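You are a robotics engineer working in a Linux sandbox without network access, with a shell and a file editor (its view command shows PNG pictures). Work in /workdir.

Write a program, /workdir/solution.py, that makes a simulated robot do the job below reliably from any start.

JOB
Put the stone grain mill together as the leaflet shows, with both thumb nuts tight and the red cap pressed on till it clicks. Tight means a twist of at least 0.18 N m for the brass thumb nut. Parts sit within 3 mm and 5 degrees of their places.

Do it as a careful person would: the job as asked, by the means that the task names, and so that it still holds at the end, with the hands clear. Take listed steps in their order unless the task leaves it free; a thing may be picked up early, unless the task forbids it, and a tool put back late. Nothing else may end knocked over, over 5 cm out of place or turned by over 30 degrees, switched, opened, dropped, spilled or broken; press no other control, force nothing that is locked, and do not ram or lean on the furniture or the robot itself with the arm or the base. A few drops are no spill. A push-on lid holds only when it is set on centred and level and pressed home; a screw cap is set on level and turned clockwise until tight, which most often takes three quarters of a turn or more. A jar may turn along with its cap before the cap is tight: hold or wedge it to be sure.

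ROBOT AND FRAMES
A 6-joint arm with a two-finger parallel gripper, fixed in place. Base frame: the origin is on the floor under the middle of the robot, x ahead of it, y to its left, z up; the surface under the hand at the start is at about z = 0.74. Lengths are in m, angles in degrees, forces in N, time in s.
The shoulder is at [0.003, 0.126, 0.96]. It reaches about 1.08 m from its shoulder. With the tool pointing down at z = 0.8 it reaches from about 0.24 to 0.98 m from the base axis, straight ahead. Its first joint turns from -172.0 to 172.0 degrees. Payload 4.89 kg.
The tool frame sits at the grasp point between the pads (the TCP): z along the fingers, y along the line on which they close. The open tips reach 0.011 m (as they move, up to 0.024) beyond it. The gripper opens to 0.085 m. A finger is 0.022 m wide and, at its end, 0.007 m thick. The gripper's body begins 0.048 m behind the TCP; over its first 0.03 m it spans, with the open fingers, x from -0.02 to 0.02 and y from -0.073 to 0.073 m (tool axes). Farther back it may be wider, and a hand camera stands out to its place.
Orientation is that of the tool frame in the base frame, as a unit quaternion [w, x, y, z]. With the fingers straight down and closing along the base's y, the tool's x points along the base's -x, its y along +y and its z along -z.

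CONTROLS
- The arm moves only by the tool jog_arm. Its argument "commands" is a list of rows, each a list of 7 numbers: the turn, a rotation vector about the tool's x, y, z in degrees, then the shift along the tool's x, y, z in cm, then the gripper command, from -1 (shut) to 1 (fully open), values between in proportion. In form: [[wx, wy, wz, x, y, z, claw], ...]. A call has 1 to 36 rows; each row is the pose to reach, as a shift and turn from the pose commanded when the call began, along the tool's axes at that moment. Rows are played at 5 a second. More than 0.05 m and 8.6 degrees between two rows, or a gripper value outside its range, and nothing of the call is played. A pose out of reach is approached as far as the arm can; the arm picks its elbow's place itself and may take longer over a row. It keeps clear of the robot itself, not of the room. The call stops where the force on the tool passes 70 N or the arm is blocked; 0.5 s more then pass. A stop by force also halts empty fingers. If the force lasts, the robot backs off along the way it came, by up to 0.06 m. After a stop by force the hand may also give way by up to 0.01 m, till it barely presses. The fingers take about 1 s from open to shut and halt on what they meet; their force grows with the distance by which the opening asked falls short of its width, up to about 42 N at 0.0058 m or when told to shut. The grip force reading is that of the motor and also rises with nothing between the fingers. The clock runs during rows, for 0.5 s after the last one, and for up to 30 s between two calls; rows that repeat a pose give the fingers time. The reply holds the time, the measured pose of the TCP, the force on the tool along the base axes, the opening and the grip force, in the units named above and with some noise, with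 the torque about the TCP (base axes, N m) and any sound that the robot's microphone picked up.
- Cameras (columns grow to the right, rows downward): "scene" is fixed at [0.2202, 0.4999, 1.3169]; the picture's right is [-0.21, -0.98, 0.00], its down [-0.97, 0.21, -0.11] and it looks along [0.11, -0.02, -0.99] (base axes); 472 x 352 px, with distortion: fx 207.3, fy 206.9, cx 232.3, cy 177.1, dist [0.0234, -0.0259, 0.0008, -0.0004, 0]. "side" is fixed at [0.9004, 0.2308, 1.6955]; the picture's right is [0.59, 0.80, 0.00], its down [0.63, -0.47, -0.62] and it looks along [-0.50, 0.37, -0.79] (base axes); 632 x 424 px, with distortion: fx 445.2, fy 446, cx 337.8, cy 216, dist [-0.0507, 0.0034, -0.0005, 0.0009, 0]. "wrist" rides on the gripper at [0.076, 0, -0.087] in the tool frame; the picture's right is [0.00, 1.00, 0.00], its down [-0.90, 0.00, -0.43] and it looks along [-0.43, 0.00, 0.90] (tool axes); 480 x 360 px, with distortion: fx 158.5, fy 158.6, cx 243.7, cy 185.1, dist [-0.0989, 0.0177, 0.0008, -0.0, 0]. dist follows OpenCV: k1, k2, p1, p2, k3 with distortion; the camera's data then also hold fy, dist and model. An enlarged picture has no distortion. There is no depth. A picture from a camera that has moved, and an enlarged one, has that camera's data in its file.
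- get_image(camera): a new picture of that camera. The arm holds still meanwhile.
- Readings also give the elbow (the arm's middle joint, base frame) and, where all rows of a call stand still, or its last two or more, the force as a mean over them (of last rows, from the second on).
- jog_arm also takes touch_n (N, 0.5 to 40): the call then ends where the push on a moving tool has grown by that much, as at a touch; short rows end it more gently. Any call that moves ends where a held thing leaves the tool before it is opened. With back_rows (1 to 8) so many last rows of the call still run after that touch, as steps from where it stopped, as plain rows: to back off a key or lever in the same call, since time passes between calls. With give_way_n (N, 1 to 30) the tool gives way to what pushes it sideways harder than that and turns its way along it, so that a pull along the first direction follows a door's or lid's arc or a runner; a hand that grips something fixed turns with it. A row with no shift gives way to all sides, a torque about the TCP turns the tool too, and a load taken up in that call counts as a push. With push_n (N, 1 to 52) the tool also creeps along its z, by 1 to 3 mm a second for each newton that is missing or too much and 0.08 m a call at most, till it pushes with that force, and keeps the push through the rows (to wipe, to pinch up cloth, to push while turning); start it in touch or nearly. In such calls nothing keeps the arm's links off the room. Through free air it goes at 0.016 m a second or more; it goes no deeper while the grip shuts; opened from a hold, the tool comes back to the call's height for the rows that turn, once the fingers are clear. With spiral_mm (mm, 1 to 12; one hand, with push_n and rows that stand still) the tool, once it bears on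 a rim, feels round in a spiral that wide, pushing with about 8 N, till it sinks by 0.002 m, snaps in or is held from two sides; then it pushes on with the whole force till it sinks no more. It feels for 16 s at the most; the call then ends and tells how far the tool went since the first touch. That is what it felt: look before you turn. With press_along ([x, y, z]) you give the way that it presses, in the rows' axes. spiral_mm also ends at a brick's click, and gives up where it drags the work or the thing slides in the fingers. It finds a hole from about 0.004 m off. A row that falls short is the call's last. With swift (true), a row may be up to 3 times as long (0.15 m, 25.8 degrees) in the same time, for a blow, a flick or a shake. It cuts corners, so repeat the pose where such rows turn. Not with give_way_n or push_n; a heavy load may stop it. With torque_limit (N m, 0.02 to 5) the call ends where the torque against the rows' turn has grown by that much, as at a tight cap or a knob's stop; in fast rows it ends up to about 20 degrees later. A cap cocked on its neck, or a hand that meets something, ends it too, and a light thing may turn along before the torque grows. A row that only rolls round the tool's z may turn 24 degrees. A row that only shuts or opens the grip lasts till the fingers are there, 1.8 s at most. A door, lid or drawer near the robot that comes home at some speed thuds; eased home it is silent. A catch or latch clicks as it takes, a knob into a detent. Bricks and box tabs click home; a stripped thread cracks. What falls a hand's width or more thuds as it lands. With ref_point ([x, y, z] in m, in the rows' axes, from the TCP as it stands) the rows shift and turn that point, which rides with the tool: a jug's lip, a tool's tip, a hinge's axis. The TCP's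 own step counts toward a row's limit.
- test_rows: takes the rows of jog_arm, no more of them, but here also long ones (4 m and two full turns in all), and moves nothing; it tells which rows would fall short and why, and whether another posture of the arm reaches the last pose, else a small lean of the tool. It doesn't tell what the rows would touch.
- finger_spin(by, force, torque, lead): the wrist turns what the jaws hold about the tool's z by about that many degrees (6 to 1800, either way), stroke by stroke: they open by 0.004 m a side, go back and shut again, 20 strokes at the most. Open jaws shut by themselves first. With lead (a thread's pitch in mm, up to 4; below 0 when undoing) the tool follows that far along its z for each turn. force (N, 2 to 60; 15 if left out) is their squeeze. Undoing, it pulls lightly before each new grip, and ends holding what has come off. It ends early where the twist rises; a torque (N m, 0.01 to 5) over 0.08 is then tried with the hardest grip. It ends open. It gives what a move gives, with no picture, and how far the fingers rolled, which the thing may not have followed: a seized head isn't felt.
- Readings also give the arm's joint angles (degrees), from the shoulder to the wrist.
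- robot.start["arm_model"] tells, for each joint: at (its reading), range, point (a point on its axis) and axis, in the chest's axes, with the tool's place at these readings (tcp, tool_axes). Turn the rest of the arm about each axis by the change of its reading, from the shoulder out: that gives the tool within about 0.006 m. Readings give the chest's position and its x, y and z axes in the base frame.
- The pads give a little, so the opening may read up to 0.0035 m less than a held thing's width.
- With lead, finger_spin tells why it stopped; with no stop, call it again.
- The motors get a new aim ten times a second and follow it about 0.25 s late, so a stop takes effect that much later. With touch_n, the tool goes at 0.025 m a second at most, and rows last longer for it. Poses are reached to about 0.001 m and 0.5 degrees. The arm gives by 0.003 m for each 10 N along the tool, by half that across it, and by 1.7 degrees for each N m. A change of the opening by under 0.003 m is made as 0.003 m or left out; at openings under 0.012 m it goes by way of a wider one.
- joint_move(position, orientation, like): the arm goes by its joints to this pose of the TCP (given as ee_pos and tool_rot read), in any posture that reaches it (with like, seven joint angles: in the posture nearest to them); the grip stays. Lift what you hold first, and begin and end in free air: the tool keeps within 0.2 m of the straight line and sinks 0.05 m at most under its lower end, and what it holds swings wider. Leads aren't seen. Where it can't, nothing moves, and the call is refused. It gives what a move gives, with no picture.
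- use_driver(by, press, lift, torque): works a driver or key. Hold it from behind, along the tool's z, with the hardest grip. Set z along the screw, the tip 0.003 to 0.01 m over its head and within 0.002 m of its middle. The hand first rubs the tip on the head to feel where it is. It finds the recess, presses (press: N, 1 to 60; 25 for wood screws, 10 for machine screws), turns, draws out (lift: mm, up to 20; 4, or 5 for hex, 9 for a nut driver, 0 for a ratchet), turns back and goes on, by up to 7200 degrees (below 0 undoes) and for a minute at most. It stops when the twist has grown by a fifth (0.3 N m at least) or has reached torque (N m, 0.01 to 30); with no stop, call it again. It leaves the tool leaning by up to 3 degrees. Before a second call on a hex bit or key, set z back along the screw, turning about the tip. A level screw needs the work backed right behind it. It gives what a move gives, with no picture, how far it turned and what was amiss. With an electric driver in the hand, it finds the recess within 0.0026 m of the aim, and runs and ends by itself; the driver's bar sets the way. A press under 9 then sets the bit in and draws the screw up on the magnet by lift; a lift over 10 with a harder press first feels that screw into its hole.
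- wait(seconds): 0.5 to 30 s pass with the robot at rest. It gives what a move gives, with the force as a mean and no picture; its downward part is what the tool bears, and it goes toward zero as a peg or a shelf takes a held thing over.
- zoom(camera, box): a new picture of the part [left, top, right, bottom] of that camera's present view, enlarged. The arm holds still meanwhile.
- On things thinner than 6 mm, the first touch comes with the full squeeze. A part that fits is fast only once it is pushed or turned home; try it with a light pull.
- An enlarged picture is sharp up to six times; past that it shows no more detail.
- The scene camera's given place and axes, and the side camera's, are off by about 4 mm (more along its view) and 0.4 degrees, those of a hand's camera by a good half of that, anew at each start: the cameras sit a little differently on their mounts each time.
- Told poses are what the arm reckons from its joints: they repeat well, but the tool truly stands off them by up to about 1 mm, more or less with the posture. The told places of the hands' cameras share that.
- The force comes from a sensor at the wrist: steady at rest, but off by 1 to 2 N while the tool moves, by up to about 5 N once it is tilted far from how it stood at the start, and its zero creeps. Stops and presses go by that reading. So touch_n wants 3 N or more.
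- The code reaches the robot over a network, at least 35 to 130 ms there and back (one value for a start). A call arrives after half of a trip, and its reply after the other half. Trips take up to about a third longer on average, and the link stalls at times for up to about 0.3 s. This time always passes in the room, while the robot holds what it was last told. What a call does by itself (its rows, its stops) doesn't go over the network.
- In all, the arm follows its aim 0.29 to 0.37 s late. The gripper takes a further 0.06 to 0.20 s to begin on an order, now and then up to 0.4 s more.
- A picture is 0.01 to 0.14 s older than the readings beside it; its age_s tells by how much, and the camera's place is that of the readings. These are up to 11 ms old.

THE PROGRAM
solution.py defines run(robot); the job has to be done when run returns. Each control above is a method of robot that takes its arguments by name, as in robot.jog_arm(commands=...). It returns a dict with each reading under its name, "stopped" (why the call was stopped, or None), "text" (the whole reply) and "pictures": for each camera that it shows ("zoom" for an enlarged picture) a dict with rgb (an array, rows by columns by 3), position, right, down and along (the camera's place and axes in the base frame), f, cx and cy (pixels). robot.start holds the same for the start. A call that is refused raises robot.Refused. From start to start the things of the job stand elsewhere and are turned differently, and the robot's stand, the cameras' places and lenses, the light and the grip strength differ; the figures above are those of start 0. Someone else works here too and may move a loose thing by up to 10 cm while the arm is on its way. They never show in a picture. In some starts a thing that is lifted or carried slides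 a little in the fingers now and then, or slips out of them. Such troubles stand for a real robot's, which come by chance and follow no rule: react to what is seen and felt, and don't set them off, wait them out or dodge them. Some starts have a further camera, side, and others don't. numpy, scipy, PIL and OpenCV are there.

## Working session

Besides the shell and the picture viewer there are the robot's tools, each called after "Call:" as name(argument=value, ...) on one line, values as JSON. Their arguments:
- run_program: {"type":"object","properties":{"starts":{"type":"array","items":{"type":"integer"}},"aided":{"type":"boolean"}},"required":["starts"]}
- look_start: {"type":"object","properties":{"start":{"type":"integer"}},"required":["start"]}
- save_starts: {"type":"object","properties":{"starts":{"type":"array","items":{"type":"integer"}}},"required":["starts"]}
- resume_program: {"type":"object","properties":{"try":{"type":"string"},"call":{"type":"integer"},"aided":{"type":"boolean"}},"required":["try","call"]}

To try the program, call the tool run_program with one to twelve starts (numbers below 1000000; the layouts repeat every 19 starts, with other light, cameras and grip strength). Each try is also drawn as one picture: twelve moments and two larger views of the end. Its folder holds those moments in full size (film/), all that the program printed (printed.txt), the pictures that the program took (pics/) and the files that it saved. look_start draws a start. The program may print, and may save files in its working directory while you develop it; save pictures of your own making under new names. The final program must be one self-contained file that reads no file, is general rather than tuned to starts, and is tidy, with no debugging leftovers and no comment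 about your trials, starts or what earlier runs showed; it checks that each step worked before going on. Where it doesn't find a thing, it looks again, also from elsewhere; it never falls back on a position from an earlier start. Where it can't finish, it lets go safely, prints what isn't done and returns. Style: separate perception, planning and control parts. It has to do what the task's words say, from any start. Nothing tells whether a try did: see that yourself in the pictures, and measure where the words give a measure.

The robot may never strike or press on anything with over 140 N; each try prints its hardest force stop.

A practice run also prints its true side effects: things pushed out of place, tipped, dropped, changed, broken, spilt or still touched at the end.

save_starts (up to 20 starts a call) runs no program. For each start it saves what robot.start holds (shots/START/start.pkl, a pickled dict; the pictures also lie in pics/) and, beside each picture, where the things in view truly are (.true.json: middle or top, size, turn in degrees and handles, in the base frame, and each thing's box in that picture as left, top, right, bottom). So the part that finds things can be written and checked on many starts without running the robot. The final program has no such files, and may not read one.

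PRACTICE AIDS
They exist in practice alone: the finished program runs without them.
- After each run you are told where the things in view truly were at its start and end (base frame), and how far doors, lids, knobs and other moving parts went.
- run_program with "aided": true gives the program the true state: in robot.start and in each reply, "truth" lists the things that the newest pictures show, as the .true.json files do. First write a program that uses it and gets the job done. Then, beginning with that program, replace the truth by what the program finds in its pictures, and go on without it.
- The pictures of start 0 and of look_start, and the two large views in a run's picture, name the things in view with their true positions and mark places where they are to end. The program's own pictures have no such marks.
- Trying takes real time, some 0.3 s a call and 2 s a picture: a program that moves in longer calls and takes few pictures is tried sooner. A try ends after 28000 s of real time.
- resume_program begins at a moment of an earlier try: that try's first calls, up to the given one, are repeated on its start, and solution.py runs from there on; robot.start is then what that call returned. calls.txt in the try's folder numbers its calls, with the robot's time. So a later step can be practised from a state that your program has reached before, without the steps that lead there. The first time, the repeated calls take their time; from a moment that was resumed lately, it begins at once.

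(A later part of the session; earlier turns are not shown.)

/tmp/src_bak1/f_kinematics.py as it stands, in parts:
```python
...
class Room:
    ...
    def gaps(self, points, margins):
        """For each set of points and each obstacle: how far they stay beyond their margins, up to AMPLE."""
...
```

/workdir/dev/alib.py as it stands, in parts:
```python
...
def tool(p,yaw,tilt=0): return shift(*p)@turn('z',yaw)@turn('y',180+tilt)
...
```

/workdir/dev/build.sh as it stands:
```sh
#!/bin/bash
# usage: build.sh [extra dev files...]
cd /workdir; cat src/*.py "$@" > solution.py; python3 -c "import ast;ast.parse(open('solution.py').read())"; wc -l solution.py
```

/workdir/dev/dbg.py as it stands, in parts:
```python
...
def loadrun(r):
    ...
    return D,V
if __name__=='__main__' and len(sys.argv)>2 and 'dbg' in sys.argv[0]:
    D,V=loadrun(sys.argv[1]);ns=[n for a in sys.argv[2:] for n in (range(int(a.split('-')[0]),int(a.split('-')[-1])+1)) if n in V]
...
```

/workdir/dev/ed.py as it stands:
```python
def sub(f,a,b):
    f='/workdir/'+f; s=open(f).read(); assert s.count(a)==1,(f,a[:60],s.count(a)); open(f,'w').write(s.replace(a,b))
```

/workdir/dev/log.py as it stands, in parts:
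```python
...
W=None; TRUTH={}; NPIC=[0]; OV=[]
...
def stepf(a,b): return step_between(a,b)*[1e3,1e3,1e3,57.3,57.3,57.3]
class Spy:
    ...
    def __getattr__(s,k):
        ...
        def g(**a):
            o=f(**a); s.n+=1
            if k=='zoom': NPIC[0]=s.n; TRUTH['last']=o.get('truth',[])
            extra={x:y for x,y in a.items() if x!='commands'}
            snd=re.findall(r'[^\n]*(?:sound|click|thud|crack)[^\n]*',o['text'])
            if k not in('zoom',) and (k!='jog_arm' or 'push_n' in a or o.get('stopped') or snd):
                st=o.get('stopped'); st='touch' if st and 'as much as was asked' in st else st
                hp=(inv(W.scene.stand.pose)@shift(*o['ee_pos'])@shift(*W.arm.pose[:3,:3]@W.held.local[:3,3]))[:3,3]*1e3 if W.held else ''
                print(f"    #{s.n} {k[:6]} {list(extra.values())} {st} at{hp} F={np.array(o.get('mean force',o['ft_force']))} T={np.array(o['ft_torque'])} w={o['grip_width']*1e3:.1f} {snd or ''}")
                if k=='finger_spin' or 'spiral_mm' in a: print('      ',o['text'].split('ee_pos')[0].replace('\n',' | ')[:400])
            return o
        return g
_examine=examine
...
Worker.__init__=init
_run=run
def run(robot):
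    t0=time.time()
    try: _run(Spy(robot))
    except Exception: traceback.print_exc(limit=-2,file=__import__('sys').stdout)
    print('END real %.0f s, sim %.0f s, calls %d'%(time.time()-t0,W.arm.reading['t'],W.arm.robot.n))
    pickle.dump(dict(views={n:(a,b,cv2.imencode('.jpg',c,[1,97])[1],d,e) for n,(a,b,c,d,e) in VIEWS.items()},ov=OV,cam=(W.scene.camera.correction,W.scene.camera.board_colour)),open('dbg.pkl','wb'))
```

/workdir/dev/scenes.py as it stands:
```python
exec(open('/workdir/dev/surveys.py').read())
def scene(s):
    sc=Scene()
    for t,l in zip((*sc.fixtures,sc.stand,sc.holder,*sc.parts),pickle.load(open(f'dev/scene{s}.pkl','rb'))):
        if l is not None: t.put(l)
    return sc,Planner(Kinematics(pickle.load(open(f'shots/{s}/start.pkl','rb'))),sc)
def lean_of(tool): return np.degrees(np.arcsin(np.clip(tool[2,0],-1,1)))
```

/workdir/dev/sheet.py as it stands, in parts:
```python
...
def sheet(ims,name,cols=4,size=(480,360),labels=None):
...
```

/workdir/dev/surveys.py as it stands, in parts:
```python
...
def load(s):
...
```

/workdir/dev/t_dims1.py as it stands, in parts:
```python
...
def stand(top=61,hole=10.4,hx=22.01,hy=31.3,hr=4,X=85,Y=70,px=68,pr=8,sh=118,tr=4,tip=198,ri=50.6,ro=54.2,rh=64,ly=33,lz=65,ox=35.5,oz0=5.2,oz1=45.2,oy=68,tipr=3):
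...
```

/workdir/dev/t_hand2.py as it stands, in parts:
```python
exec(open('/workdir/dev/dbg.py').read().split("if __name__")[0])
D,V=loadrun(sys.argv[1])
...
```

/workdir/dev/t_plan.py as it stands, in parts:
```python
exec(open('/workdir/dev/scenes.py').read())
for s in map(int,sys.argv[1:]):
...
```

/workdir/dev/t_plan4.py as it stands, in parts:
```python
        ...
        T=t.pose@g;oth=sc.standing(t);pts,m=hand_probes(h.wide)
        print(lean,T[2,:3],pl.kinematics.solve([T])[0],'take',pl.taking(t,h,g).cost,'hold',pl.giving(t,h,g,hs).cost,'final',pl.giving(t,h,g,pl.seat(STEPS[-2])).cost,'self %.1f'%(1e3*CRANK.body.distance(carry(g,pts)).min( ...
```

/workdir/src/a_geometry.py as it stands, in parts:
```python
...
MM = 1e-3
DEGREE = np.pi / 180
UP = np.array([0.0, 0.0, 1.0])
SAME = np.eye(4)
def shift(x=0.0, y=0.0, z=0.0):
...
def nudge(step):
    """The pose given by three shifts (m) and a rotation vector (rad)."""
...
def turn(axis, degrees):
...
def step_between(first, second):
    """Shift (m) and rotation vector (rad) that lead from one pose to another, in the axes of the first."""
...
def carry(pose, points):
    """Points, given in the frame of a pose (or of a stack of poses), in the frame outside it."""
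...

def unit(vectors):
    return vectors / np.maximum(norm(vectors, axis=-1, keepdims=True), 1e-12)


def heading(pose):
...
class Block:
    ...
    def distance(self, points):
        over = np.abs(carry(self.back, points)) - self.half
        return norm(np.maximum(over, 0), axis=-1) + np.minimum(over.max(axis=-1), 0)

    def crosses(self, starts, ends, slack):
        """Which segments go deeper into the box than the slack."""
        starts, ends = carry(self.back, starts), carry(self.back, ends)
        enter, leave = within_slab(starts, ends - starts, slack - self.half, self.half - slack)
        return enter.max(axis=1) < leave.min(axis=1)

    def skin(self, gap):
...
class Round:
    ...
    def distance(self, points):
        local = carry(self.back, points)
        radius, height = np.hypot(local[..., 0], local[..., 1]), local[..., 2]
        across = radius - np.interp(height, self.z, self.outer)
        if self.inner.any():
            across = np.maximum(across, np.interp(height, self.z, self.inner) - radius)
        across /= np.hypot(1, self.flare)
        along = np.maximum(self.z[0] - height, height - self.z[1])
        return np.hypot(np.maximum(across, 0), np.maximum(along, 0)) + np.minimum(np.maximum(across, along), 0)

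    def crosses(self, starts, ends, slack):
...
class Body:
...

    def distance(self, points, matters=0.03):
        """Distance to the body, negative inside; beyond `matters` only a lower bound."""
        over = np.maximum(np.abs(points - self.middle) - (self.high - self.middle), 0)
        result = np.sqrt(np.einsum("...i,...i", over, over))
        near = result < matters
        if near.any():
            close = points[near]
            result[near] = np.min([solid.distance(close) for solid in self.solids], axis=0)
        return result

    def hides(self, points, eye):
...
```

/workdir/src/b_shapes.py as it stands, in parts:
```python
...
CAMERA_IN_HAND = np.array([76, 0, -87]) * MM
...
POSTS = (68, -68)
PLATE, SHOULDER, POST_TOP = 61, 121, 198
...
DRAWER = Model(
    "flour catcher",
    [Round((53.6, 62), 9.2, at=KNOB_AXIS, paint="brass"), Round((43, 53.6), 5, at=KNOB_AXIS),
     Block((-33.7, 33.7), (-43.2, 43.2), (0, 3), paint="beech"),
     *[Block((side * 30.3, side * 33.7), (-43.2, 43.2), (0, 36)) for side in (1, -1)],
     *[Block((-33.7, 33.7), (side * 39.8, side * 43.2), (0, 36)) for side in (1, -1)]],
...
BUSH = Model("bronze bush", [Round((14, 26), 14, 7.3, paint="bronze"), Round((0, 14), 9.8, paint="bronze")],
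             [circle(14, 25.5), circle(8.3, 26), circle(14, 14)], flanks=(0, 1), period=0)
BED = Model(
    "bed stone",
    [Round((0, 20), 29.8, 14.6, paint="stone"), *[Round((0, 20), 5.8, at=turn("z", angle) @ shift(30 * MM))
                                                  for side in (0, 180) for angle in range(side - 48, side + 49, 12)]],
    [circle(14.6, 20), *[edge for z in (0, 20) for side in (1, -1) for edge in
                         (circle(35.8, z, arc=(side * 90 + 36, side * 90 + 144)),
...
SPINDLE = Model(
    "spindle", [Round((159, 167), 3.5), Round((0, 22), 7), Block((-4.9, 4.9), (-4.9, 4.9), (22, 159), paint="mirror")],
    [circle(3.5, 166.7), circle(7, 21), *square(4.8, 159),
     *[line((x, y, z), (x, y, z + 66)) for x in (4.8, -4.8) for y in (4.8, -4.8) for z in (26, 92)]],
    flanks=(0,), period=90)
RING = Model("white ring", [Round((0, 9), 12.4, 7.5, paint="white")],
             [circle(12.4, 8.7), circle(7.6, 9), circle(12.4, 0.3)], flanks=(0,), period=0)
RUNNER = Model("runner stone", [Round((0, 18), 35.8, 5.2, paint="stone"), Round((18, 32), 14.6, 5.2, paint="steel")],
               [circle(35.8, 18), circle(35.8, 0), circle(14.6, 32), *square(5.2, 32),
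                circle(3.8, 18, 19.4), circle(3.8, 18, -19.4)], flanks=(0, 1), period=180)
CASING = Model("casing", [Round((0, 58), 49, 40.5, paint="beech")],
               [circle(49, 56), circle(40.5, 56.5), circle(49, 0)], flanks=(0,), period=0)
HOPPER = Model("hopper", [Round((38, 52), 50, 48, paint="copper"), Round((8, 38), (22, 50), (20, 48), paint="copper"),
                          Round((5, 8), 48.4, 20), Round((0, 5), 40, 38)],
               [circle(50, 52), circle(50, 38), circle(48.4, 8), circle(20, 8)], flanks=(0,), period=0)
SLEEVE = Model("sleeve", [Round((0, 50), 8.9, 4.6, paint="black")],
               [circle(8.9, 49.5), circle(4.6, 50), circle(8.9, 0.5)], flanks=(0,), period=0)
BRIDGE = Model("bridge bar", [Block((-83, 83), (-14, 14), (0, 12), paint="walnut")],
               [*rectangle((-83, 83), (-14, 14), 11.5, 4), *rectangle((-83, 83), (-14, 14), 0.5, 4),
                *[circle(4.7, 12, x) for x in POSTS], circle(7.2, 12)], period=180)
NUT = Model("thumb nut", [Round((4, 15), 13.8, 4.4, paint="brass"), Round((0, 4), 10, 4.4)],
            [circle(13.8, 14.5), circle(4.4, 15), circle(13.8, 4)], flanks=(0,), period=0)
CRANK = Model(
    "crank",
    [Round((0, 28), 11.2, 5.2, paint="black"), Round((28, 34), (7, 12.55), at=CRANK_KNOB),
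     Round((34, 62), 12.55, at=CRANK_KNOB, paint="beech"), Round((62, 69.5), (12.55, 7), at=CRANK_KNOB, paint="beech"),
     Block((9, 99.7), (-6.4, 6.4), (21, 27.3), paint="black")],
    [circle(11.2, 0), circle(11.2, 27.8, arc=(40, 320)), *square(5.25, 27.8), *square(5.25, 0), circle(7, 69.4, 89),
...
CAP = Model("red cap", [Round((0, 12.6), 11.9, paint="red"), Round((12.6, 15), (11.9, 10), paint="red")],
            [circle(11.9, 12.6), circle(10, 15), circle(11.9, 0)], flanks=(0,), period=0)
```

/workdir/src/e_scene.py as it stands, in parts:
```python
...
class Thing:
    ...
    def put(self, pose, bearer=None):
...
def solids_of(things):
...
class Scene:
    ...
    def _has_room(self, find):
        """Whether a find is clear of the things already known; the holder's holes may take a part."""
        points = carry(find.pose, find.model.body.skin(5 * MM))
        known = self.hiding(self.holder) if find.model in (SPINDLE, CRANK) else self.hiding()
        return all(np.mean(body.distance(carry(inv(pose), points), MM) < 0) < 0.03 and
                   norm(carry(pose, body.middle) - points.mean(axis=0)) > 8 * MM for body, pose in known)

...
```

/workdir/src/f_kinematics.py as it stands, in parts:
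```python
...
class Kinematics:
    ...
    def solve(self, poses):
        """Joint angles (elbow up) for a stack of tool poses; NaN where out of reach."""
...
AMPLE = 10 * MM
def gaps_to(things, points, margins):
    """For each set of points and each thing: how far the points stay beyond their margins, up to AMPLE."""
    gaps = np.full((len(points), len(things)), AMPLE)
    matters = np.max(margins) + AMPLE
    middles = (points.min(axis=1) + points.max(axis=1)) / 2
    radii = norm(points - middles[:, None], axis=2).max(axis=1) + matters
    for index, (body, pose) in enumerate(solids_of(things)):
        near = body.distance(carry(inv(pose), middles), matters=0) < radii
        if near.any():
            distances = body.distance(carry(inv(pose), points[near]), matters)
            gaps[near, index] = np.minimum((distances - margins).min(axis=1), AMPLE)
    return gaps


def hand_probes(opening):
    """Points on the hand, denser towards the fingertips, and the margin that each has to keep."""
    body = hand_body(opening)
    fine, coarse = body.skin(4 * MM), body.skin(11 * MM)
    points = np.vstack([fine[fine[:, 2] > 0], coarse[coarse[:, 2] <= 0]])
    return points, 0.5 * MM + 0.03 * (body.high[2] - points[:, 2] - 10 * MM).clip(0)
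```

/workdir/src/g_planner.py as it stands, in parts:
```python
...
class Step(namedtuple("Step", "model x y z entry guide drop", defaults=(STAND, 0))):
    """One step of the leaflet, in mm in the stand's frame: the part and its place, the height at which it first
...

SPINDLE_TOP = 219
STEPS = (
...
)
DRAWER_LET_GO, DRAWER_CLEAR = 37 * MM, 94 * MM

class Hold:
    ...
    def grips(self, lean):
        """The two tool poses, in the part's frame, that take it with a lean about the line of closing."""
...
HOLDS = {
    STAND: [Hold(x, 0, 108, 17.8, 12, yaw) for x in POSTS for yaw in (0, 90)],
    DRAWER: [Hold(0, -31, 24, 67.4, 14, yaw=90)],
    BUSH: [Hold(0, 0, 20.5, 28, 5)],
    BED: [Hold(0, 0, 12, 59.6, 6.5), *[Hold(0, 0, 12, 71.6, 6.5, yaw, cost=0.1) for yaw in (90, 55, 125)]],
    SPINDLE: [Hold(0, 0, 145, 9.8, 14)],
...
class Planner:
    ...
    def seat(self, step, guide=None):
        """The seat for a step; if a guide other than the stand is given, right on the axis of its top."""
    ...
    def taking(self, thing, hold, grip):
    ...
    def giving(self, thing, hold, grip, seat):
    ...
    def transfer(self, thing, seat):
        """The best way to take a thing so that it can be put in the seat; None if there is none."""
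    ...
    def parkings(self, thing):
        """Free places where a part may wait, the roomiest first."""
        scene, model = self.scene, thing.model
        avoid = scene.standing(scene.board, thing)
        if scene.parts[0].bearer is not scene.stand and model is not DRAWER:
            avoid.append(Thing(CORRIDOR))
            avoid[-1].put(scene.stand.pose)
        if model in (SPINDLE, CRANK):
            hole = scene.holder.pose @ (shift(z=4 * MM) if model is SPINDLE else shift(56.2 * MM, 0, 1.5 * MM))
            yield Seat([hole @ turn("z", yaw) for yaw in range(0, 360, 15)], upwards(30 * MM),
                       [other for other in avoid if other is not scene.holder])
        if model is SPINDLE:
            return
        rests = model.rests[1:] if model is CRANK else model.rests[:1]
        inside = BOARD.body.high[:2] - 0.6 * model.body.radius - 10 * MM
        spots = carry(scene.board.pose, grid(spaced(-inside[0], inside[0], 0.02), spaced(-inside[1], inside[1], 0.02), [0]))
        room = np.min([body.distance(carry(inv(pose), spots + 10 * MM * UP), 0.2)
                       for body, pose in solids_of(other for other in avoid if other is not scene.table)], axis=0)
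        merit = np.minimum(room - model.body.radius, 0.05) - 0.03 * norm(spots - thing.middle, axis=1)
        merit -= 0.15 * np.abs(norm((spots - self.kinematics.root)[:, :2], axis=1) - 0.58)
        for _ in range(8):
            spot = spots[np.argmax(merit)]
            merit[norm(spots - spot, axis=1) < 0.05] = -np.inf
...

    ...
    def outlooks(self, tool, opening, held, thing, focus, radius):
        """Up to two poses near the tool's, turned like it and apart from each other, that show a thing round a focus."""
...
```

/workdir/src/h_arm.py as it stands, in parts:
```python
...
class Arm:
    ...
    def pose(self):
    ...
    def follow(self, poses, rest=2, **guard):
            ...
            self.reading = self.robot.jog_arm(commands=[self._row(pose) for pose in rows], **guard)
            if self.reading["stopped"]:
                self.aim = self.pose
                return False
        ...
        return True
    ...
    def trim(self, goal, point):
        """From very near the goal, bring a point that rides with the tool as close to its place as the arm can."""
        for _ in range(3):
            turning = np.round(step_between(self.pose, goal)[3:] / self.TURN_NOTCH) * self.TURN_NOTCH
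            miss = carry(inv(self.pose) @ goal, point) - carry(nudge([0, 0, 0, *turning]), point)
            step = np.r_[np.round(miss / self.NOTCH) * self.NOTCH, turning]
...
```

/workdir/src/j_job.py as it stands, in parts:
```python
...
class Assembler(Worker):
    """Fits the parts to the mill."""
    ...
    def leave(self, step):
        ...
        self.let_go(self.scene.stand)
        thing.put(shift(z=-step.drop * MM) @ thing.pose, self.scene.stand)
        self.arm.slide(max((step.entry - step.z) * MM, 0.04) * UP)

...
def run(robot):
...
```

```bash
cd /workdir
python3 - <<'E'
exec(open('/workdir/dev/ed.py').read())
s=open('/workdir/src/g_planner.py').read()
a=s.index('SPINDLE_TOP = 219'); b=s.index('DRAWER_LET_GO, DRAWER_CLEAR')
s=s[:a]+'''SPINDLE_TOP = 222
STEPS = (
    Step(DRAWER, 0, -25, 8, PLATE),
    Step(BUSH, 0, 0, 48, PLATE),
    Step(BED, 0, 0, 62, 74),
    Step(SPINDLE, 0, 0, 54, 82, BUSH),
    Step(RING, 0, 0, 74, SPINDLE_TOP, SPINDLE, 8),
    Step(RUNNER, 0, 0, 83, SPINDLE_TOP, SPINDLE),
    Step(CASING, 0, 0, 62, SPINDLE_TOP),
    Step(HOPPER, 0, 0, 115, SPINDLE_TOP, CASING),
    *[Step(SLEEVE, x, 0, 122, POST_TOP) for x in POSTS],
    Step(BRIDGE, 0, 0, 172, SPINDLE_TOP),
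    *[Step(NUT, x, 0, 184, POST_TOP) for x in POSTS],
    Step(CRANK, 0, 0, 184, SPINDLE_TOP, SPINDLE),
    Step(CAP, 0, 0, 212, SPINDLE_TOP, SPINDLE),
)
'''+s[b:]
open('/workdir/src/g_planner.py','w').write(s)
sub('src/h_arm.py','''        for _ in range(3):
            turning = np.round(step_between(self.pose, goal)[3:] / self.TURN_NOTCH) * self.TURN_NOTCH
''','''        for may_turn in (True, False, False):
            turning = np.round(step_between(self.pose, goal)[3:] / self.TURN_NOTCH) * self.TURN_NOTCH * may_turn
''')
E
cat dev/t_plan.py; cat > /tmp/p.py <<'E'
exec(open('/workdir/dev/scenes.py').read())
import cProfile,pstats
def go(s):
    sc,pl=scene(s)
    for st in STEPS:
        t0=time.time();seat=pl.seat(st)
        th=[t for t in sc.loose if t.model is st.model][0]
        tr=pl.transfer(th,seat)
        print(st.model.name,None if tr is None else (round(tr.cost,2),round(lean_of(tr.tool)),[b.model.name for b in tr.blockers]),round(time.time()-t0,1))
        th.put(sc.stand.pose@st.place,sc.stand)
cProfile.run('go(3)','/tmp/prof');pstats.Stats('/tmp/prof').sort_stats('tottime').print_stats(12)
E
python3 /tmp/p.py 2>&1 | cut -c1-150
```

```text
exec(open('/workdir/dev/scenes.py').read())
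for s in map(int,sys.argv[1:]):
    sc,pl=scene(s);o=[];t0=time.time()
    for st in STEPS:
        t=[t for t in sc.loose if t.model is st.model][0];t1=time.time()
        p=pl.transfer(t,pl.seat(st));n=st.model.name.split()[0 if st.model in (BED,RUNNER) else -1][:4]
        if p is None:
            p=pl.transfer(t,next(pl.parkings(t)));n+=' PARK'
        o.append(n+(' NONE' if p is None else ' %.1f/%.0f'%(p.cost,lean_of(p.tool))+(str([b.model.name.split()[-1] for b in dict.fromkeys(p.blockers)]) if p.blockers else '')))
        t.put(sc.stand.pose@st.place,sc.stand)
    print(s,'%.0fs'%(time.time()-t0),', '.join(o),flush=True)
flour catcher (np.float64(0.26), -8, []) 0.2
bronze bush (np.float64(0.35), 0, []) 1.4
bed stone (np.float64(0.27), 0, []) 0.5
spindle (np.float64(0.0), 0, []) 0.1
white ring (np.float64(1.46), 48, []) 5.2
runner stone (np.float64(0.52), 32, []) 1.1
casing (np.float64(0.81), 40, []) 6.7
hopper (np.float64(0.4), 32, []) 3.6
sleeve (np.float64(0.22), 8, []) 1.1
sleeve (np.float64(0.22), 8, []) 1.0
bridge bar (np.float64(0.29), 0, []) 0.1
thumb nut (np.float64(0.24), 0, []) 1.2
thumb nut (np.float64(0.17), 0, []) 1.1
crank (np.float64(0.31), 1, []) 0.2
red cap (np.float64(0.38), 0, []) 2.1
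Sun Dec 27 19:25:23 2026    /tmp/prof

         9039821 function calls (9002720 primitive calls) in 25.586 seconds

   Ordered by: internal time
   List reduced from 217 to 12 due to restriction <12>

   ncalls  tottime  percall  cumtime  percall filename:lineno(function)
   420941   10.667    0.000   10.667    0.000 {method 'reduce' of 'numpy.ufunc' objects}
   200140    3.004    0.000    3.257    0.000 /workdir/src/a_geometry.py:46(carry)
   116380    2.489    0.000   17.113    0.000 /workdir/src/a_geometry.py:177(distance)
    48943    1.558    0.000   12.021    0.000 /workdir/src/a_geometry.py:89(distance)
    28326    0.859    0.000    1.444    0.000 /workdir/src/a_geometry.py:114(distance)
     5113    0.675    0.000   21.990    0.004 /workdir/src/f_kinematics.py:85(gaps_to)
   116380    0.638    0.000    0.638    0.000 {built-in method numpy._core._multiarray_umath.c_einsum}
     5625    0.416    0.000    1.785    0.000 /workdir/src/f_kinematics.py:25(chain)
    90000    0.386    0.000    0.386    0.000 /workdir/src/f_kinematics.py:30(leaning)
      324    0.244    0.001   24.529    0.076 /workdir/src/g_planner.py:131(_best)
```

```bash
cd /workdir && python3 - <<'E'
exec(open('/workdir/dev/ed.py').read())
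sub('src/a_geometry.py','''def unit(vectors):''','''def components(pose, points):
    """Like carry, but as separate arrays of x, y and z."""
    return (pose[:3, :3] @ points.reshape(-1, 3).T + pose[:3, 3:]).reshape(3, *points.shape[:-1])


def unit(vectors):''')
sub('src/a_geometry.py','''        over = np.abs(carry(self.back, points)) - self.half
        return norm(np.maximum(over, 0), axis=-1) + np.minimum(over.max(axis=-1), 0)
''','''        over = np.abs(components(self.back, points)) - self.half[:, None]
        return norm(np.maximum(over, 0), axis=0) + np.minimum(over.max(axis=0), 0)
''')
sub('src/a_geometry.py','''        return enter.max(axis=1) < leave.min(axis=1)
''','''        return np.maximum.reduce(list(enter.T)) < np.minimum.reduce(list(leave.T))
''')
sub('src/a_geometry.py','''        local = carry(self.back, points)
        radius, height = np.hypot(local[..., 0], local[..., 1]), local[..., 2]
''','''        x, y, height = components(self.back, points)
        radius = np.sqrt(x * x + y * y)
''')
sub('src/a_geometry.py','''        return np.hypot(np.maximum(across, 0), np.maximum(along, 0)) + np.minimum(np.maximum(across, along), 0)
''','''        return norm(np.maximum([across, along], 0), axis=0) + np.minimum(np.maximum(across, along), 0)
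''')
sub('src/a_geometry.py','''    def distance(self, points, matters=0.03):
        """Distance to the body, negative inside; beyond `matters` only a lower bound."""
        over = np.maximum(np.abs(points - self.middle) - (self.high - self.middle), 0)
        result = np.sqrt(np.einsum("...i,...i", over, over))
        near = result < matters
        if near.any():
            close = points[near]
            result[near] = np.min([solid.distance(close) for solid in self.solids], axis=0)
        return result
''','''    def distance(self, points, matters=0.03, pose=SAME):
        """Distance to the body at a pose, negative inside; beyond `matters` only a lower bound."""
        local = components(inv(pose), points).reshape(3, -1)
        result = norm(np.maximum(np.maximum(self.low[:, None] - local, local - self.high[:, None]), 0), axis=0)
        near = result < matters
        if near.any():
            close = local[:, near].T
            result[near] = np.min([solid.distance(close) for solid in self.solids], axis=0)
        return result.reshape(points.shape[:-1])
''')
sub('src/f_kinematics.py','''    middles = (points.min(axis=1) + points.max(axis=1)) / 2
    radii = norm(points - middles[:, None], axis=2).max(axis=1) + matters
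    for index, (body, pose) in enumerate(solids_of(things)):
        near = body.distance(carry(inv(pose), middles), matters=0) < radii
        if near.any():
            distances = body.distance(carry(inv(pose), points[near]), matters)
            gaps[near, index] = np.minimum((distances - margins).min(axis=1), AMPLE)
''','''    spread = components(SAME, points)
    low, high = spread.min(axis=2).T - matters, spread.max(axis=2).T + matters
    for index, (body, pose) in enumerate(solids_of(things)):
        middle, half = carry(pose, body.middle), np.abs(pose[:3, :3]) @ (body.high - body.middle)
        near = ((low < middle + half) & (high > middle - half)).all(axis=1)
        if near.any():
            gaps[near, index] = np.minimum((body.distance(points[near], matters, pose) - margins).min(axis=1), AMPLE)
''')
sub('src/f_kinematics.py','def hand_probes(opening):','@lru_cache(maxsize=100)\ndef hand_probes(opening):')
sub('src/e_scene.py','body.distance(carry(inv(pose), points), MM)','body.distance(points, MM, pose)')
sub('src/g_planner.py','body.distance(carry(inv(pose), spots + 10 * MM * UP), 0.2)','body.distance(spots + 10 * MM * UP, 0.2, pose)')
sub('dev/log.py',"_run=run\n","""STATES={}
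def snap(w):
    sc=w.scene; ths=(*sc.fixtures,sc.stand,sc.holder,*sc.parts)
    return dict(things=[(t.local,'stand' if t.bearer is sc.stand else 'arm' if t.bearer else None,t.missing) for t in ths],reading={k:v for k,v in w.arm.reading.items() if k not in('pictures','truth')},aim=w.arm.aim,opening=w.arm.opening,
        hold=HOLDS[w.held.model].index(w.hold) if w.held else None,cam=(sc.camera.correction,sc.camera.board_colour))
for nm in ('do','line_up','pick'):
    def mk(f):
        def g(self,*a,**k):
            STATES[self.arm.robot.n]=snap(self); return f(self,*a,**k)
        return g
    setattr(Assembler,nm,mk(getattr(Assembler,nm)))
_run=run
""")
sub('dev/log.py',"ov=OV,","ov=OV,states={**STATES,'end':snap(W)},start=robot.start,")
sub('dev/log.py',"print('END real %.0f s, sim %.0f s, calls %d'%(time.time()-t0,","print('END real %.0f s, cpu %.0f, sim %.0f s, calls %d'%(time.time()-t0,time.process_time(),")
sub('dev/dbg.py',"if __name__==","""def restore(D,n):
    class R: start=D['start']
    w=Assembler(R);S=D['states'][n];sc=w.scene
    w.arm.reading,w.arm.aim,w.arm.opening=S['reading'],S['aim'],S['opening'];sc.camera.correction,sc.camera.board_colour=S['cam']
    for t,(l,b,m) in zip((*sc.fixtures,sc.stand,sc.holder,*sc.parts),S['things']):
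        t.local,t.bearer,t.missing=l,{'stand':sc.stand,'arm':w.arm,None:None}[b],m
        if b=='arm': w.held,w.hold=t,HOLDS[t.model][S['hold']]
    return w
def lean_of(tool): return np.degrees(np.arcsin(np.clip(tool[2,0],-1,1)))
if __name__==""")
E
python3 /tmp/p.py 2>&1 | cut -c1-150 | tail -28
```

```text
sleeve (np.float64(0.22), 8, []) 0.4
bridge bar (np.float64(0.29), 0, []) 0.0
thumb nut (np.float64(0.24), 0, []) 0.4
thumb nut (np.float64(0.17), 0, []) 0.4
crank (np.float64(0.31), 1, []) 0.1
red cap (np.float64(0.38), 0, []) 0.8
Sun Dec 27 19:26:01 2026    /tmp/prof

         5911418 function calls (5874317 primitive calls) in 9.626 seconds

   Ordered by: internal time
   List reduced from 215 to 12 due to restriction <12>

   ncalls  tottime  percall  cumtime  percall filename:lineno(function)
    98476    1.230    0.000    1.283    0.000 /workdir/src/a_geometry.py:52(components)
    16094    0.918    0.000    5.299    0.000 /workdir/src/a_geometry.py:182(distance)
    48943    0.835    0.000    2.359    0.000 /workdir/src/a_geometry.py:94(distance)
     5113    0.821    0.000    6.930    0.001 /workdir/src/f_kinematics.py:85(gaps_to)
   446801    0.809    0.000    0.809    0.000 {method 'reduce' of 'numpy.ufunc' objects}
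    28326    0.522    0.000    1.082    0.000 /workdir/src/a_geometry.py:119(distance)
   102883    0.492    0.000    0.611    0.000 /workdir/src/a_geometry.py:46(carry)
    90000    0.345    0.000    0.345    0.000 /workdir/src/f_kinematics.py:30(leaning)
     5625    0.340    0.000    1.449    0.000 /workdir/src/f_kinematics.py:25(chain)
      324    0.185    0.001    8.984    0.028 /workdir/src/g_planner.py:131(_best)
```

```bash
cd /workdir && cat > /tmp/p2.py <<'E'
exec(open('/workdir/dev/scenes.py').read())
for s in map(int,sys.argv[1:]):
    sc,pl=scene(s)
    for st in STEPS[:4]:
        [t for t in sc.loose if t.model is st.model][0].put(sc.stand.pose@st.place,sc.stand)
    st=STEPS[4];th=[t for t in sc.loose if t.model is st.model][0];seat=pl.seat(st);h=HOLDS[RING][0]
    for lean in (25,32,36,40,44,48,52,-32,-38,-44,-50):
        g=h.grips(lean)[0];pts,_=hand_probes(h.loose)
        tk=pl.taking(th,h,g);gv=pl.giving(th,h,g,seat)
        # own-axis clearance to the spindle
        sp=SPINDLE.body.distance(carry(g,pts),0.05,shift(z=(54-74-8)*MM))
        print(s,lean,'self %.1f'%(1e3*RING.body.distance(carry(g,pts)).min()),'take %.2f give %.2f'%(tk.cost,gv.cost),'spindle gap %.1f at'%(sp.min()*1e3),pts[sp.argmin()]*1e3,[b.model.name for b in tk.blockers+gv.blockers])
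E
python3 /tmp/p2.py 3 7
```

```text
3 25 self 4.6 take 0.42 give inf spindle gap 2.1 at [ 20.   0. -55.] []
3 32 self 4.6 take 0.43 give inf spindle gap 2.4 at [ 64.7   -4.33 -93.5 ] []
3 36 self 4.6 take 0.43 give 1.09 spindle gap 3.7 at [ 72.52  -4.33 -89.77] []
3 40 self 4.6 take 0.43 give 0.85 spindle gap 5.6 at [ 80.34  -4.33 -86.04] []
3 44 self 4.6 take 0.43 give 0.65 spindle gap 8.0 at [ 88.16  -4.33 -82.31] []
3 48 self 4.6 take 0.44 give 0.54 spindle gap 12.1 at [-11.    17.    19.63] []
3 52 self 4.6 take 0.44 give 0.56 spindle gap 12.1 at [-11.    17.    19.63] []
3 -32 self 4.6 take 0.43 give inf spindle gap 3.1 at [-46.  -5. -80.] []
3 -38 self 4.6 take 0.43 give 0.51 spindle gap 12.1 at [-19.5   16.68 -26.11] []
3 -44 self 4.6 take 0.43 give 0.51 spindle gap 12.1 at [-11.    17.     0.88] []
3 -50 self 4.6 take 0.43 give 0.51 spindle gap 12.1 at [-11.    17.     0.88] []
7 25 self 4.6 take 0.31 give inf spindle gap 2.1 at [ 20.   0. -55.] []
7 32 self 4.6 take 0.31 give inf spindle gap 2.4 at [ 64.7   -4.33 -93.5 ] []
7 36 self 4.6 take 0.32 give 1.06 spindle gap 3.7 at [ 72.52  -4.33 -89.77] []
7 40 self 4.6 take 0.32 give 0.85 spindle gap 5.6 at [ 80.34  -4.33 -86.04] []
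7 44 self 4.6 take 0.32 give 0.65 spindle gap 8.0 at [ 88.16  -4.33 -82.31] []
7 48 self 4.6 take 0.32 give 0.51 spindle gap 12.1 at [-11.    17.    19.63] []
7 52 self 4.6 take 0.33 give 0.51 spindle gap 12.1 at [-11.    17.    19.63] []
7 -32 self 4.6 take 0.32 give inf spindle gap 3.1 at [-46.  -5. -80.] []
7 -38 self 4.6 take 0.32 give 0.51 spindle gap 12.1 at [-19.5   16.68 -26.11] []
7 -44 self 4.6 take 0.33 give 0.51 spindle gap 12.1 at [-11.    17.     0.88] []
7 -50 self 4.6 take 0.35 give 0.51 spindle gap 12.1 at [-11.    17.     0.88] []
```

```bash
cd /workdir && cat > /tmp/p3.py <<'E'
exec(open('/workdir/dev/scenes.py').read())
sc,pl=scene(7);st=STEPS[0];th=sc.parts[0];seat=pl.seat(st);tr=pl.transfer(th,seat)
class A: pose=tr.tool
th.put(th.pose,A)
tool=shift(*seat.way[-1])@pl.giving(th,tr.hold,inv(th.local),seat).tool
print(tool,pl.kinematics.solve([tool]),carry(inv(sc.stand.pose),carry(tool,CAMERA_IN_HAND)),carry(inv(sc.stand.pose),tool[:3,3]))
for p in pl.outlooks(tool,0.068,th,sc.stand,carry(sc.stand.pose,st.focus),st.radius): print((p-tool)[:3,3])
E
python3 /tmp/p3.py
```

```text
[[-0.14  0.99  0.    0.26]
 [ 0.99  0.14 -0.    0.73]
 [-0.    0.   -1.    0.84]
 [ 0.    0.    0.    1.  ]] [[ 64.48  44.89  72.66 117.56  90.04 146.19]] [-0.   -0.23  0.17] [-0.   -0.15  0.09]
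[ 0.07 -0.07  0.17]
[-0.07 -0.07  0.17]
```

```bash
cd /workdir && python3 dev/dbg.py 016_start7 44-50; sed -n 43,52p runs/016_start7/calls.txt
```

```text
43 114.5 s jog_arm
44 117.0 s jog_arm
45 118.9 s jog_arm
46 119.0 s zoom
47 119.1 s zoom
48 121.1 s jog_arm
49 123.8 s jog_arm
50 123.9 s zoom
```

View /workdir/m1.png

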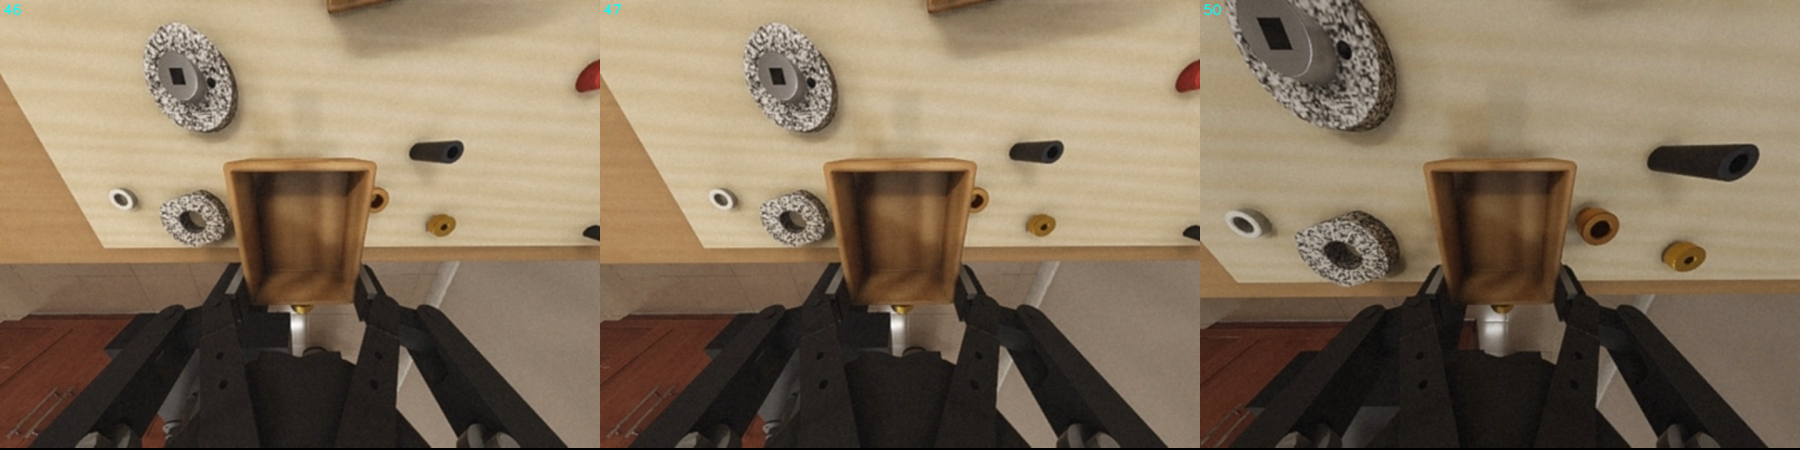

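```bash
cd /workdir && cat > /tmp/p4.py <<'E'
exec(open('/workdir/dev/scenes.py').read())
exec(open('/workdir/dev/dbg.py').read().split('def restore')[0].split('\n',1)[1])
D,V=loadrun('016_start7');sc,pl=scene(7)
for n in V:
    if n>32: print(n,V[n].tool[:3,3],V[n].tool[:3,0],pl.kinematics.solve([V[n].tool]))
th=sc.parts[0];st=STEPS[0];seat=pl.seat(st);h=HOLDS[DRAWER][0]
for g in h.grips(0):
    tk=pl.taking(th,h,g);gv=pl.giving(th,h,g,seat);print(tk.cost,gv.cost,pl.kinematics.solve([tk.tool,gv.tool]),tk.tool[:3,0])
E
python3 /tmp/p4.py; sed -n 32,44p runs/016_start7/calls.txt
```

```text
33 [0.15 0.29 0.87] [ 0.06 -1.    0.01] [[ 47.21 -17.32 146.94 129.73  90.8  -46.44]]
35 [0.23 0.28 0.87] [ 0.01 -1.    0.01] [[ 36.37 -12.09 144.28 132.3   90.68 -53.95]]
36 [0.23 0.28 0.87] [ 0.01 -1.    0.01] [[ 36.37 -12.09 144.28 132.3   90.68 -53.95]]
46 [0.19 0.32 0.87] [ 0.    1.   -0.01] [[ 46.52  -8.67 141.73 132.93  90.68 136.68]]
47 [0.19 0.32 0.87] [ 0.    1.   -0.01] [[ 46.52  -8.67 141.73 132.93  90.68 136.68]]
50 [0.19 0.33 0.81] [ 0.    1.   -0.01] [[ 46.32   3.58 145.35 148.8   90.68 136.49]]
0.3046385553272866 0.39414733062836727 [[ 46.23   8.74 147.61 156.17  90.13 -43.67]
 [ 61.87  42.55  85.81 128.38  90.04 143.58]] [-0. -1.  0.]
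0.3046385553272866 0.39414733062836765 [[ 46.23   8.74 147.61 156.17  90.13 136.33]
 [ 61.87  42.55  85.81 128.38  90.04 -36.42]] [ 0.  1. -0.]
32 91.8 s jog_arm
33 91.9 s zoom
34 94.1 s jog_arm
35 94.2 s zoom
36 94.3 s zoom
37 96.8 s jog_arm
38 104.3 s jog_arm
39 105.7 s jog_arm
40 107.1 s jog_arm
41 110.2 s jog_arm
42 112.6 s jog_arm
43 114.5 s jog_arm
44 117.0 s jog_arm
```

```bash
cd /workdir && python3 - <<'E'
exec(open('/workdir/dev/ed.py').read())
sub('src/g_planner.py',"SPINDLE_TOP, SPINDLE, 8),","SPINDLE_TOP, SPINDLE, 9.5),")
sub('src/h_arm.py','''            if self.reading["stopped"]:
''','''            if self.reading["stopped"] or norm((self.pose - rows[-1])[:3, 3]) > 0.02:
''')
sub('dev/log.py',"            return o\n","""            if k=='jog_arm' and not o.get('stopped'):
                r=a['commands'][-1]; e=stepf(W.arm.aim@nudge(np.r_[np.array(r[3:6])/100,np.array(r[:3])*DEGREE]),shift(*o['ee_pos'])@nudge(np.r_[0,0,0,Rotation.from_quat(np.roll(o['tool_rot'],-1)).as_rotvec()]))
                if np.abs(e).max()>3 and 'push_n' not in a: print('  SHORT',s.n,len(a['commands']),e,o['text'].replace('\\n',' | ')[:900])
            return o
""")
sub('src/j_job.py','''        thing.put(shift(z=-step.drop * MM) @ thing.pose, self.scene.stand)
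''','''        thing.local = shift(*thing.local[:2, 3], step.z * MM) @ turn("z", heading(thing.local))
''')
E
dev/build.sh dev/log.py
```

```text
1865 solution.py
```

Call:
run_program(starts=[7,3], aided=true)

```text
start 7: the program ran to its end; ended at 5 s after 2 calls; force stops 0; side effects: none; picture: runs/017_start7/film.png
truly, at the start (base frame, m): beech mill stand middle [0.282, 0.584, 0.851], turned -172.0 degrees; bronze bush middle [0.266, 0.353, 0.765], turned 30.0 degrees; flat-sided bed stone middle [0.058, 0.327, 0.762], turned -163.0 degrees; steel spindle middle [-0.008, 0.57, 0.84], turned 0.0 degrees; white spacer ring middle [-0.025, 0.351, 0.756], turned 173.0 degrees; round runner stone middle [0.09, 0.455, 0.768], turned 0.0 degrees; beech casing middle [0.488, 0.55, 0.781], turned -179.0 degrees; copper hopper middle [0.614, 0.57, 0.778], turned -178.0 degrees; dark bridge bar middle [0.642, 0.368, 0.758], turned 80.0 degrees; black crank middle [0.094, 0.57, 0.789], turned 0.0 degrees; flour catcher middle [0.185, 0.345, 0.77], turned 0.0 degrees; black sleeve middle [0.573, 0.304, 0.777], turned 178.0 degrees; black sleeve middle [0.312, 0.401, 0.777], turned -127.0 degrees; brass thumb nut middle [0.361, 0.317, 0.759], turned -92.0 degrees; brass thumb nut middle [0.712, 0.427, 0.759], turned -35.0 degrees; red spindle cap middle [0.456, 0.464, 0.759], turned 82.0 degrees
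truly, at the end (base frame, m): beech mill stand middle [0.282, 0.584, 0.851], turned -172.0 degrees; bronze bush middle [0.266, 0.353, 0.765], turned 30.0 degrees; flat-sided bed stone middle [0.058, 0.327, 0.762], turned -163.0 degrees; steel spindle middle [-0.008, 0.57, 0.84], turned 0.0 degrees; white spacer ring middle [-0.025, 0.351, 0.756], turned 173.0 degrees; round runner stone middle [0.09, 0.455, 0.768], turned 0.0 degrees; beech casing middle [0.488, 0.55, 0.781], turned -179.0 degrees; copper hopper middle [0.614, 0.57, 0.778], turned -178.0 degrees; dark bridge bar middle [0.642, 0.368, 0.758], turned 80.0 degrees; black crank middle [0.094, 0.57, 0.789], turned 0.0 degrees; flour catcher middle [0.185, 0.345, 0.77], turned 0.0 degrees; black sleeve middle [0.573, 0.304, 0.777], turned 178.0 degrees; black sleeve middle [0.312, 0.401, 0.777], turned -127.0 degrees; brass thumb nut middle [0.361, 0.317, 0.759], turned -92.0 degrees; brass thumb nut middle [0.712, 0.427, 0.759], turned -35.0 degrees; red spindle cap middle [0.456, 0.464, 0.759], turned 82.0 degrees
survey [] #0 t=0
  SHORT 2 23 [  65.14 -134.73    7.26   -2.54   -2.3    50.27] t: 5.3 | ee_pos: [-0.4033, 0.4276, 1.2062] | tool_rot: [0.002, 0.761, -0.647, 0.053] | ft_force: [0.1, -0.3, 0.4] | ft_torque: [0.05, 0.03, 0.01] | grip_width: 0.0852 | grip_force: 0.0 | joint angles: [125.5, 22.9, 0.0, 51.4, 68.3, 91.3, 26.4] | elbow: [-0.0421, 0.1311, 1.351] | out of reach, approached as far as the arm can: row 14 (row 14: the arm would meet the robot's body; short by 0.016 m and 6.0 degrees) | joints allow a turn about the tool's z of: [140.0, -200.0] | chest position: [0.0001, 0.0, 0.96] | chest axes: [[1.0, 0.0, 0.0], [0.0, 1.0, 0.0], [0.0, 0.0, 1.0]]
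!!! SETBACK the arm was stopped: None #2
Traceback (most recent call last):
  File "solution.py", line 1502, in look_from_above
    self.travel(pose)
    ~~~~~~~~~~~^^^^^^
  File "solution.py", line 1489, in travel
    raise Setback(f"the arm was stopped: {self.arm.reading['stopped']}")
<run_path>.Setback: the arm was stopped: None
END real 2 s, cpu 0, sim 5 s, calls 2

start 3: the program ran to its end; ended at 542 s after 260 calls; force stops 0; side effects: gm casing is still touched; picture: runs/017_start3/film.png
truly, at the start (base frame, m): beech mill stand middle [0.311, 0.711, 0.851], turned -10.0 degrees; bronze bush middle [0.445, 0.63, 0.765], turned -144.0 degrees; flat-sided bed stone middle [-0.025, 0.655, 0.762], turned 0.0 degrees; steel spindle middle [-0.008, 0.77, 0.84], turned 0.0 degrees; white spacer ring middle [-0.029, 0.551, 0.756], turned -55.0 degrees; round runner stone middle [0.09, 0.655, 0.768], turned 0.0 degrees; beech casing middle [0.495, 0.768, 0.781], turned -9.0 degrees; copper hopper middle [0.665, 0.745, 0.778], turned 0.0 degrees; dark bridge bar middle [0.59, 0.635, 0.758], turned 0.0 degrees; black crank middle [0.094, 0.77, 0.789], turned 0.0 degrees; flour catcher middle [0.308, 0.522, 0.77], turned -21.0 degrees; black sleeve middle [0.399, 0.58, 0.777], turned -177.0 degrees; black sleeve middle [0.485, 0.675, 0.777], turned -89.0 degrees; brass thumb nut middle [0.611, 0.581, 0.759], turned 21.0 degrees; brass thumb nut middle [0.514, 0.589, 0.759], turned -146.0 degrees; red spindle cap middle [0.421, 0.498, 0.759], turned -34.0 degrees
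truly, at the end (base frame, m): beech mill stand middle [0.311, 0.712, 0.851], turned -10.0 degrees; bronze bush middle [0.311, 0.712, 0.813], turned -141.0 degrees; flat-sided bed stone middle [0.311, 0.712, 0.824], turned -11.0 degrees; steel spindle middle [0.311, 0.712, 0.89], turned -13.0 degrees; white spacer ring middle [0.312, 0.711, 0.83], turned 132.0 degrees; round runner stone middle [0.311, 0.712, 0.851], turned 167.0 degrees; beech casing middle [0.332, 0.623, 1.021], turned -129.0 degrees; copper hopper middle [0.665, 0.745, 0.778], turned 0.0 degrees; dark bridge bar middle [0.59, 0.635, 0.758], turned 0.0 degrees; black crank middle [0.094, 0.77, 0.789], turned 0.0 degrees; flour catcher middle [0.305, 0.679, 0.778], turned -10.0 degrees; black sleeve middle [0.399, 0.58, 0.777], turned -177.0 degrees; black sleeve middle [0.485, 0.675, 0.777], turned -89.0 degrees; brass thumb nut middle [0.611, 0.581, 0.759], turned 21.0 degrees; brass thumb nut middle [0.514, 0.589, 0.759], turned -146.0 degrees; red spindle cap middle [0.421, 0.498, 0.759], turned -34.0 degrees
 [0.311, 0.712, 0.851] -10.0
do ['runner stone'] #213 t=426
pick ['runner stone'] #213 t=426
    see runner stone #220 e0.67 p0.57 s0.95 d[ 0.6  -0.86  0.01  0.47 -0.05 -0.03]
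    see runner stone #220 e0.57 p0.58 s0.94 d[-0.05 -0.05 -0.32  0.02  0.11  1.38]
    see runner stone #220 e0.52 p0.57 s0.93 d[-0.05 -0.05 -0.22  0.19  0.16  1.39]
    see runner stone #220 e0.52 p0.56 s0.92 d[-0.03 -0.04 -0.27  0.03  0.03 -0.34]
    see runner stone #220 e0.52 p0.57 s0.92 d[-0.11 -0.01 -0.41  0.21  0.24  2.36]
    see runner stone #220 e0.58 p0.56 s0.91 d[-0.04 -0.02 -0.12  0.15  0.04 -1.67]
    see runner stone #220 e0.60 p0.56 s0.91 d[-0.02 -0.   -0.12  0.04 -0.   -1.52]
    see runner stone #220 e0.57 p0.57 s0.91 d[-0.07  0.05 -0.19  0.13 -0.06 -2.18]
    see runner stone #220 e0.54 p0.57 s0.92 d[-0.06  0.04 -0.49  0.13  0.01  0.53]
    see runner stone #220 e0.52 p0.56 s0.92 d[-0.01 -0.   -0.08  0.02 -0.19  0.5 ]
    see runner stone #220 e0.54 p0.57 s0.93 d[-0.03  0.06 -0.26  0.01 -0.05 -1.88]
    see runner stone #220 e0.56 p0.56 s0.94 d[ 0.02  0.03 -0.06 -0.03 -0.18 -2.21]
  held runner stone w 30.0 lean 32 F [ 0.83  0.64 -3.52]
    see stand #231 e0.62 p0.53 s0.77 d[-0.37 -0.13 -0.96 -0.08  0.03 -0.04]
    see spindle #231 e0.62 p0.91 s0.42 d[-0.03 -0.58 -1.05 -0.02  0.02 -1.18]
    see runner stone #232 e0.75 p0.59 s0.49 d[ 0.39 -2.   -1.07 -0.31 -0.04  0.02]
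  trim err [ 0.03 -0.3   1.06] [-0.19 -0.04 -0.01]
  LOWER runner stone gap -2.7 in stand [-1.18 -0.71 80.26] yaw -0.4 tilt 0.1 F [-0.06 -0.83 -1.22]
  TRUE steel spindle [  0.2  -1.  138. ] foot 54 yaw -1.0 tilt 0 | stand [0.311, 0.712, 0.851] -10.0
  TRUE round runner stone [-0.8 -1.2 99. ] foot 83 yaw 179.0 tilt 0 | stand [0.311, 0.712, 0.851] -10.0
do ['casing'] #242 t=497
pick ['casing'] #242 t=497
    see casing #248 e0.71 p0.55 s0.56 d[ 0.64  0.13 -0.48  0.08  0.19  0.03]
  held casing w 10.1 lean 48 F [-0.58  0.91  1.39]
    see stand #260 e0.27 p0.43 s0.46 d[ 0.63 -0.05 -1.71 -0.02 -0.   -0.11]
    see stand #260 e0.27 p0.46 s0.46 d[ 0.16 -0.27 -0.65  0.   -0.   -0.11]
!!! SETBACK the mill isn't where it was #260
Traceback (most recent call last):
  File "solution.py", line 1856, in g
    STATES[self.arm.robot.n]=snap(self); return f(self,*a,**k)
                                                ~^^^^^^^^^^^^^
  File "solution.py", line 1642, in line_up
    raise Setback("the mill isn't where it was")
<run_path>.Setback: the mill isn't where it was
END real 322 s, cpu 49, sim 542 s, calls 260
```

```bash
cd /workdir && ls runs/017_start7/film; python3 - <<'E'
import sys;sys.path.insert(0,'dev');from sheet import *
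import glob,cv2
f=sorted(glob.glob('runs/017_start7/film/*'));g=sorted(glob.glob('runs/016_start7/film/*'))
ims=[cv2.imread(x)[...,::-1] for x in (f[0],f[-1],g[-1])];print(ims[0].shape)
sheet(ims,'m1.png',cols=3,size=(640,480))
E
python3 -c "
import pickle;s=pickle.load(open('/workdir/shots/7/start.pkl','rb'));print(s['arm_model']);print(s['joint angles'],s['ee_pos'],s['text'][-600:])"
```

```text
00_0s.png
01_0s.png
02_0s.png
03_5s.png
04_5s.png
05_5s.png
06_5s.png
07_5s.png
08_5s.png
09_5s.png
10_5s.png
11_5s.png
(400, 640, 3)
{'at': [99.0, -1.4, 0.0, 98.2, 96.9, 89.93, 99.05], 'range': [[-170.0, 170.0], [-95.0, 112.0], [0.0, 0.0], [2.0, 164.0], [-66.0, 273.0], [-170.0, 170.0], [-175.0, 175.0]], 'point': [[0.06, 0.0, 0.0], [-0.0763, -0.0216, 0.0], [-0.0763, -0.0216, 0.0], [0.0547, -0.0114, 0.4249], [-0.0062, 0.3731, 0.3785], [-0.1316, 0.3532, 0.3785], [-0.1474, 0.4521, 0.2787]], 'axis': [[0.0, 0.0, 1.0], [-0.9877, -0.1564, 0.0], [0.0, 0.0, 0.0], [-0.9877, -0.1564, 0.0], [0.9877, 0.1564, 0.0], [0.1564, -0.9877, -0.0017], [-0.0014, 0.0015, -1.0]], 'slides': [False, False, False, False, False, False, False], 'tcp': [-0.1476, 0.4524, 0.1366], 'tool_axes': [[-1.0, 0.0008, 0.0014], [0.0008, 1.0, 0.0015], [-0.0014, 0.0015, -1.0]]}
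[99.0, -1.4, 0.0, 98.2, 96.9, 89.9, 99.0] [-0.1473, 0.4522, 1.0967] t: 0.0
ee_pos: [-0.1473, 0.4522, 1.0967]
tool_rot: [-0.001, 0.001, 1.0, 0.001]
ft_force: [0.0, 0.0, 0.0]
ft_torque: [0.0, 0.0, 0.0]
grip_width: 0.0852
grip_force: 0.0
joint angles: [99.0, -1.4, 0.0, 98.2, 96.9, 89.9, 99.0]
elbow: [0.0549, -0.011, 1.385]
chest position: [0.0001, 0.0, 0.96]
chest axes: [[1.0, -0.0004, 0.0], [0.0004, 1.0, 0.0], [0.0, 0.0, 1.0]]
```

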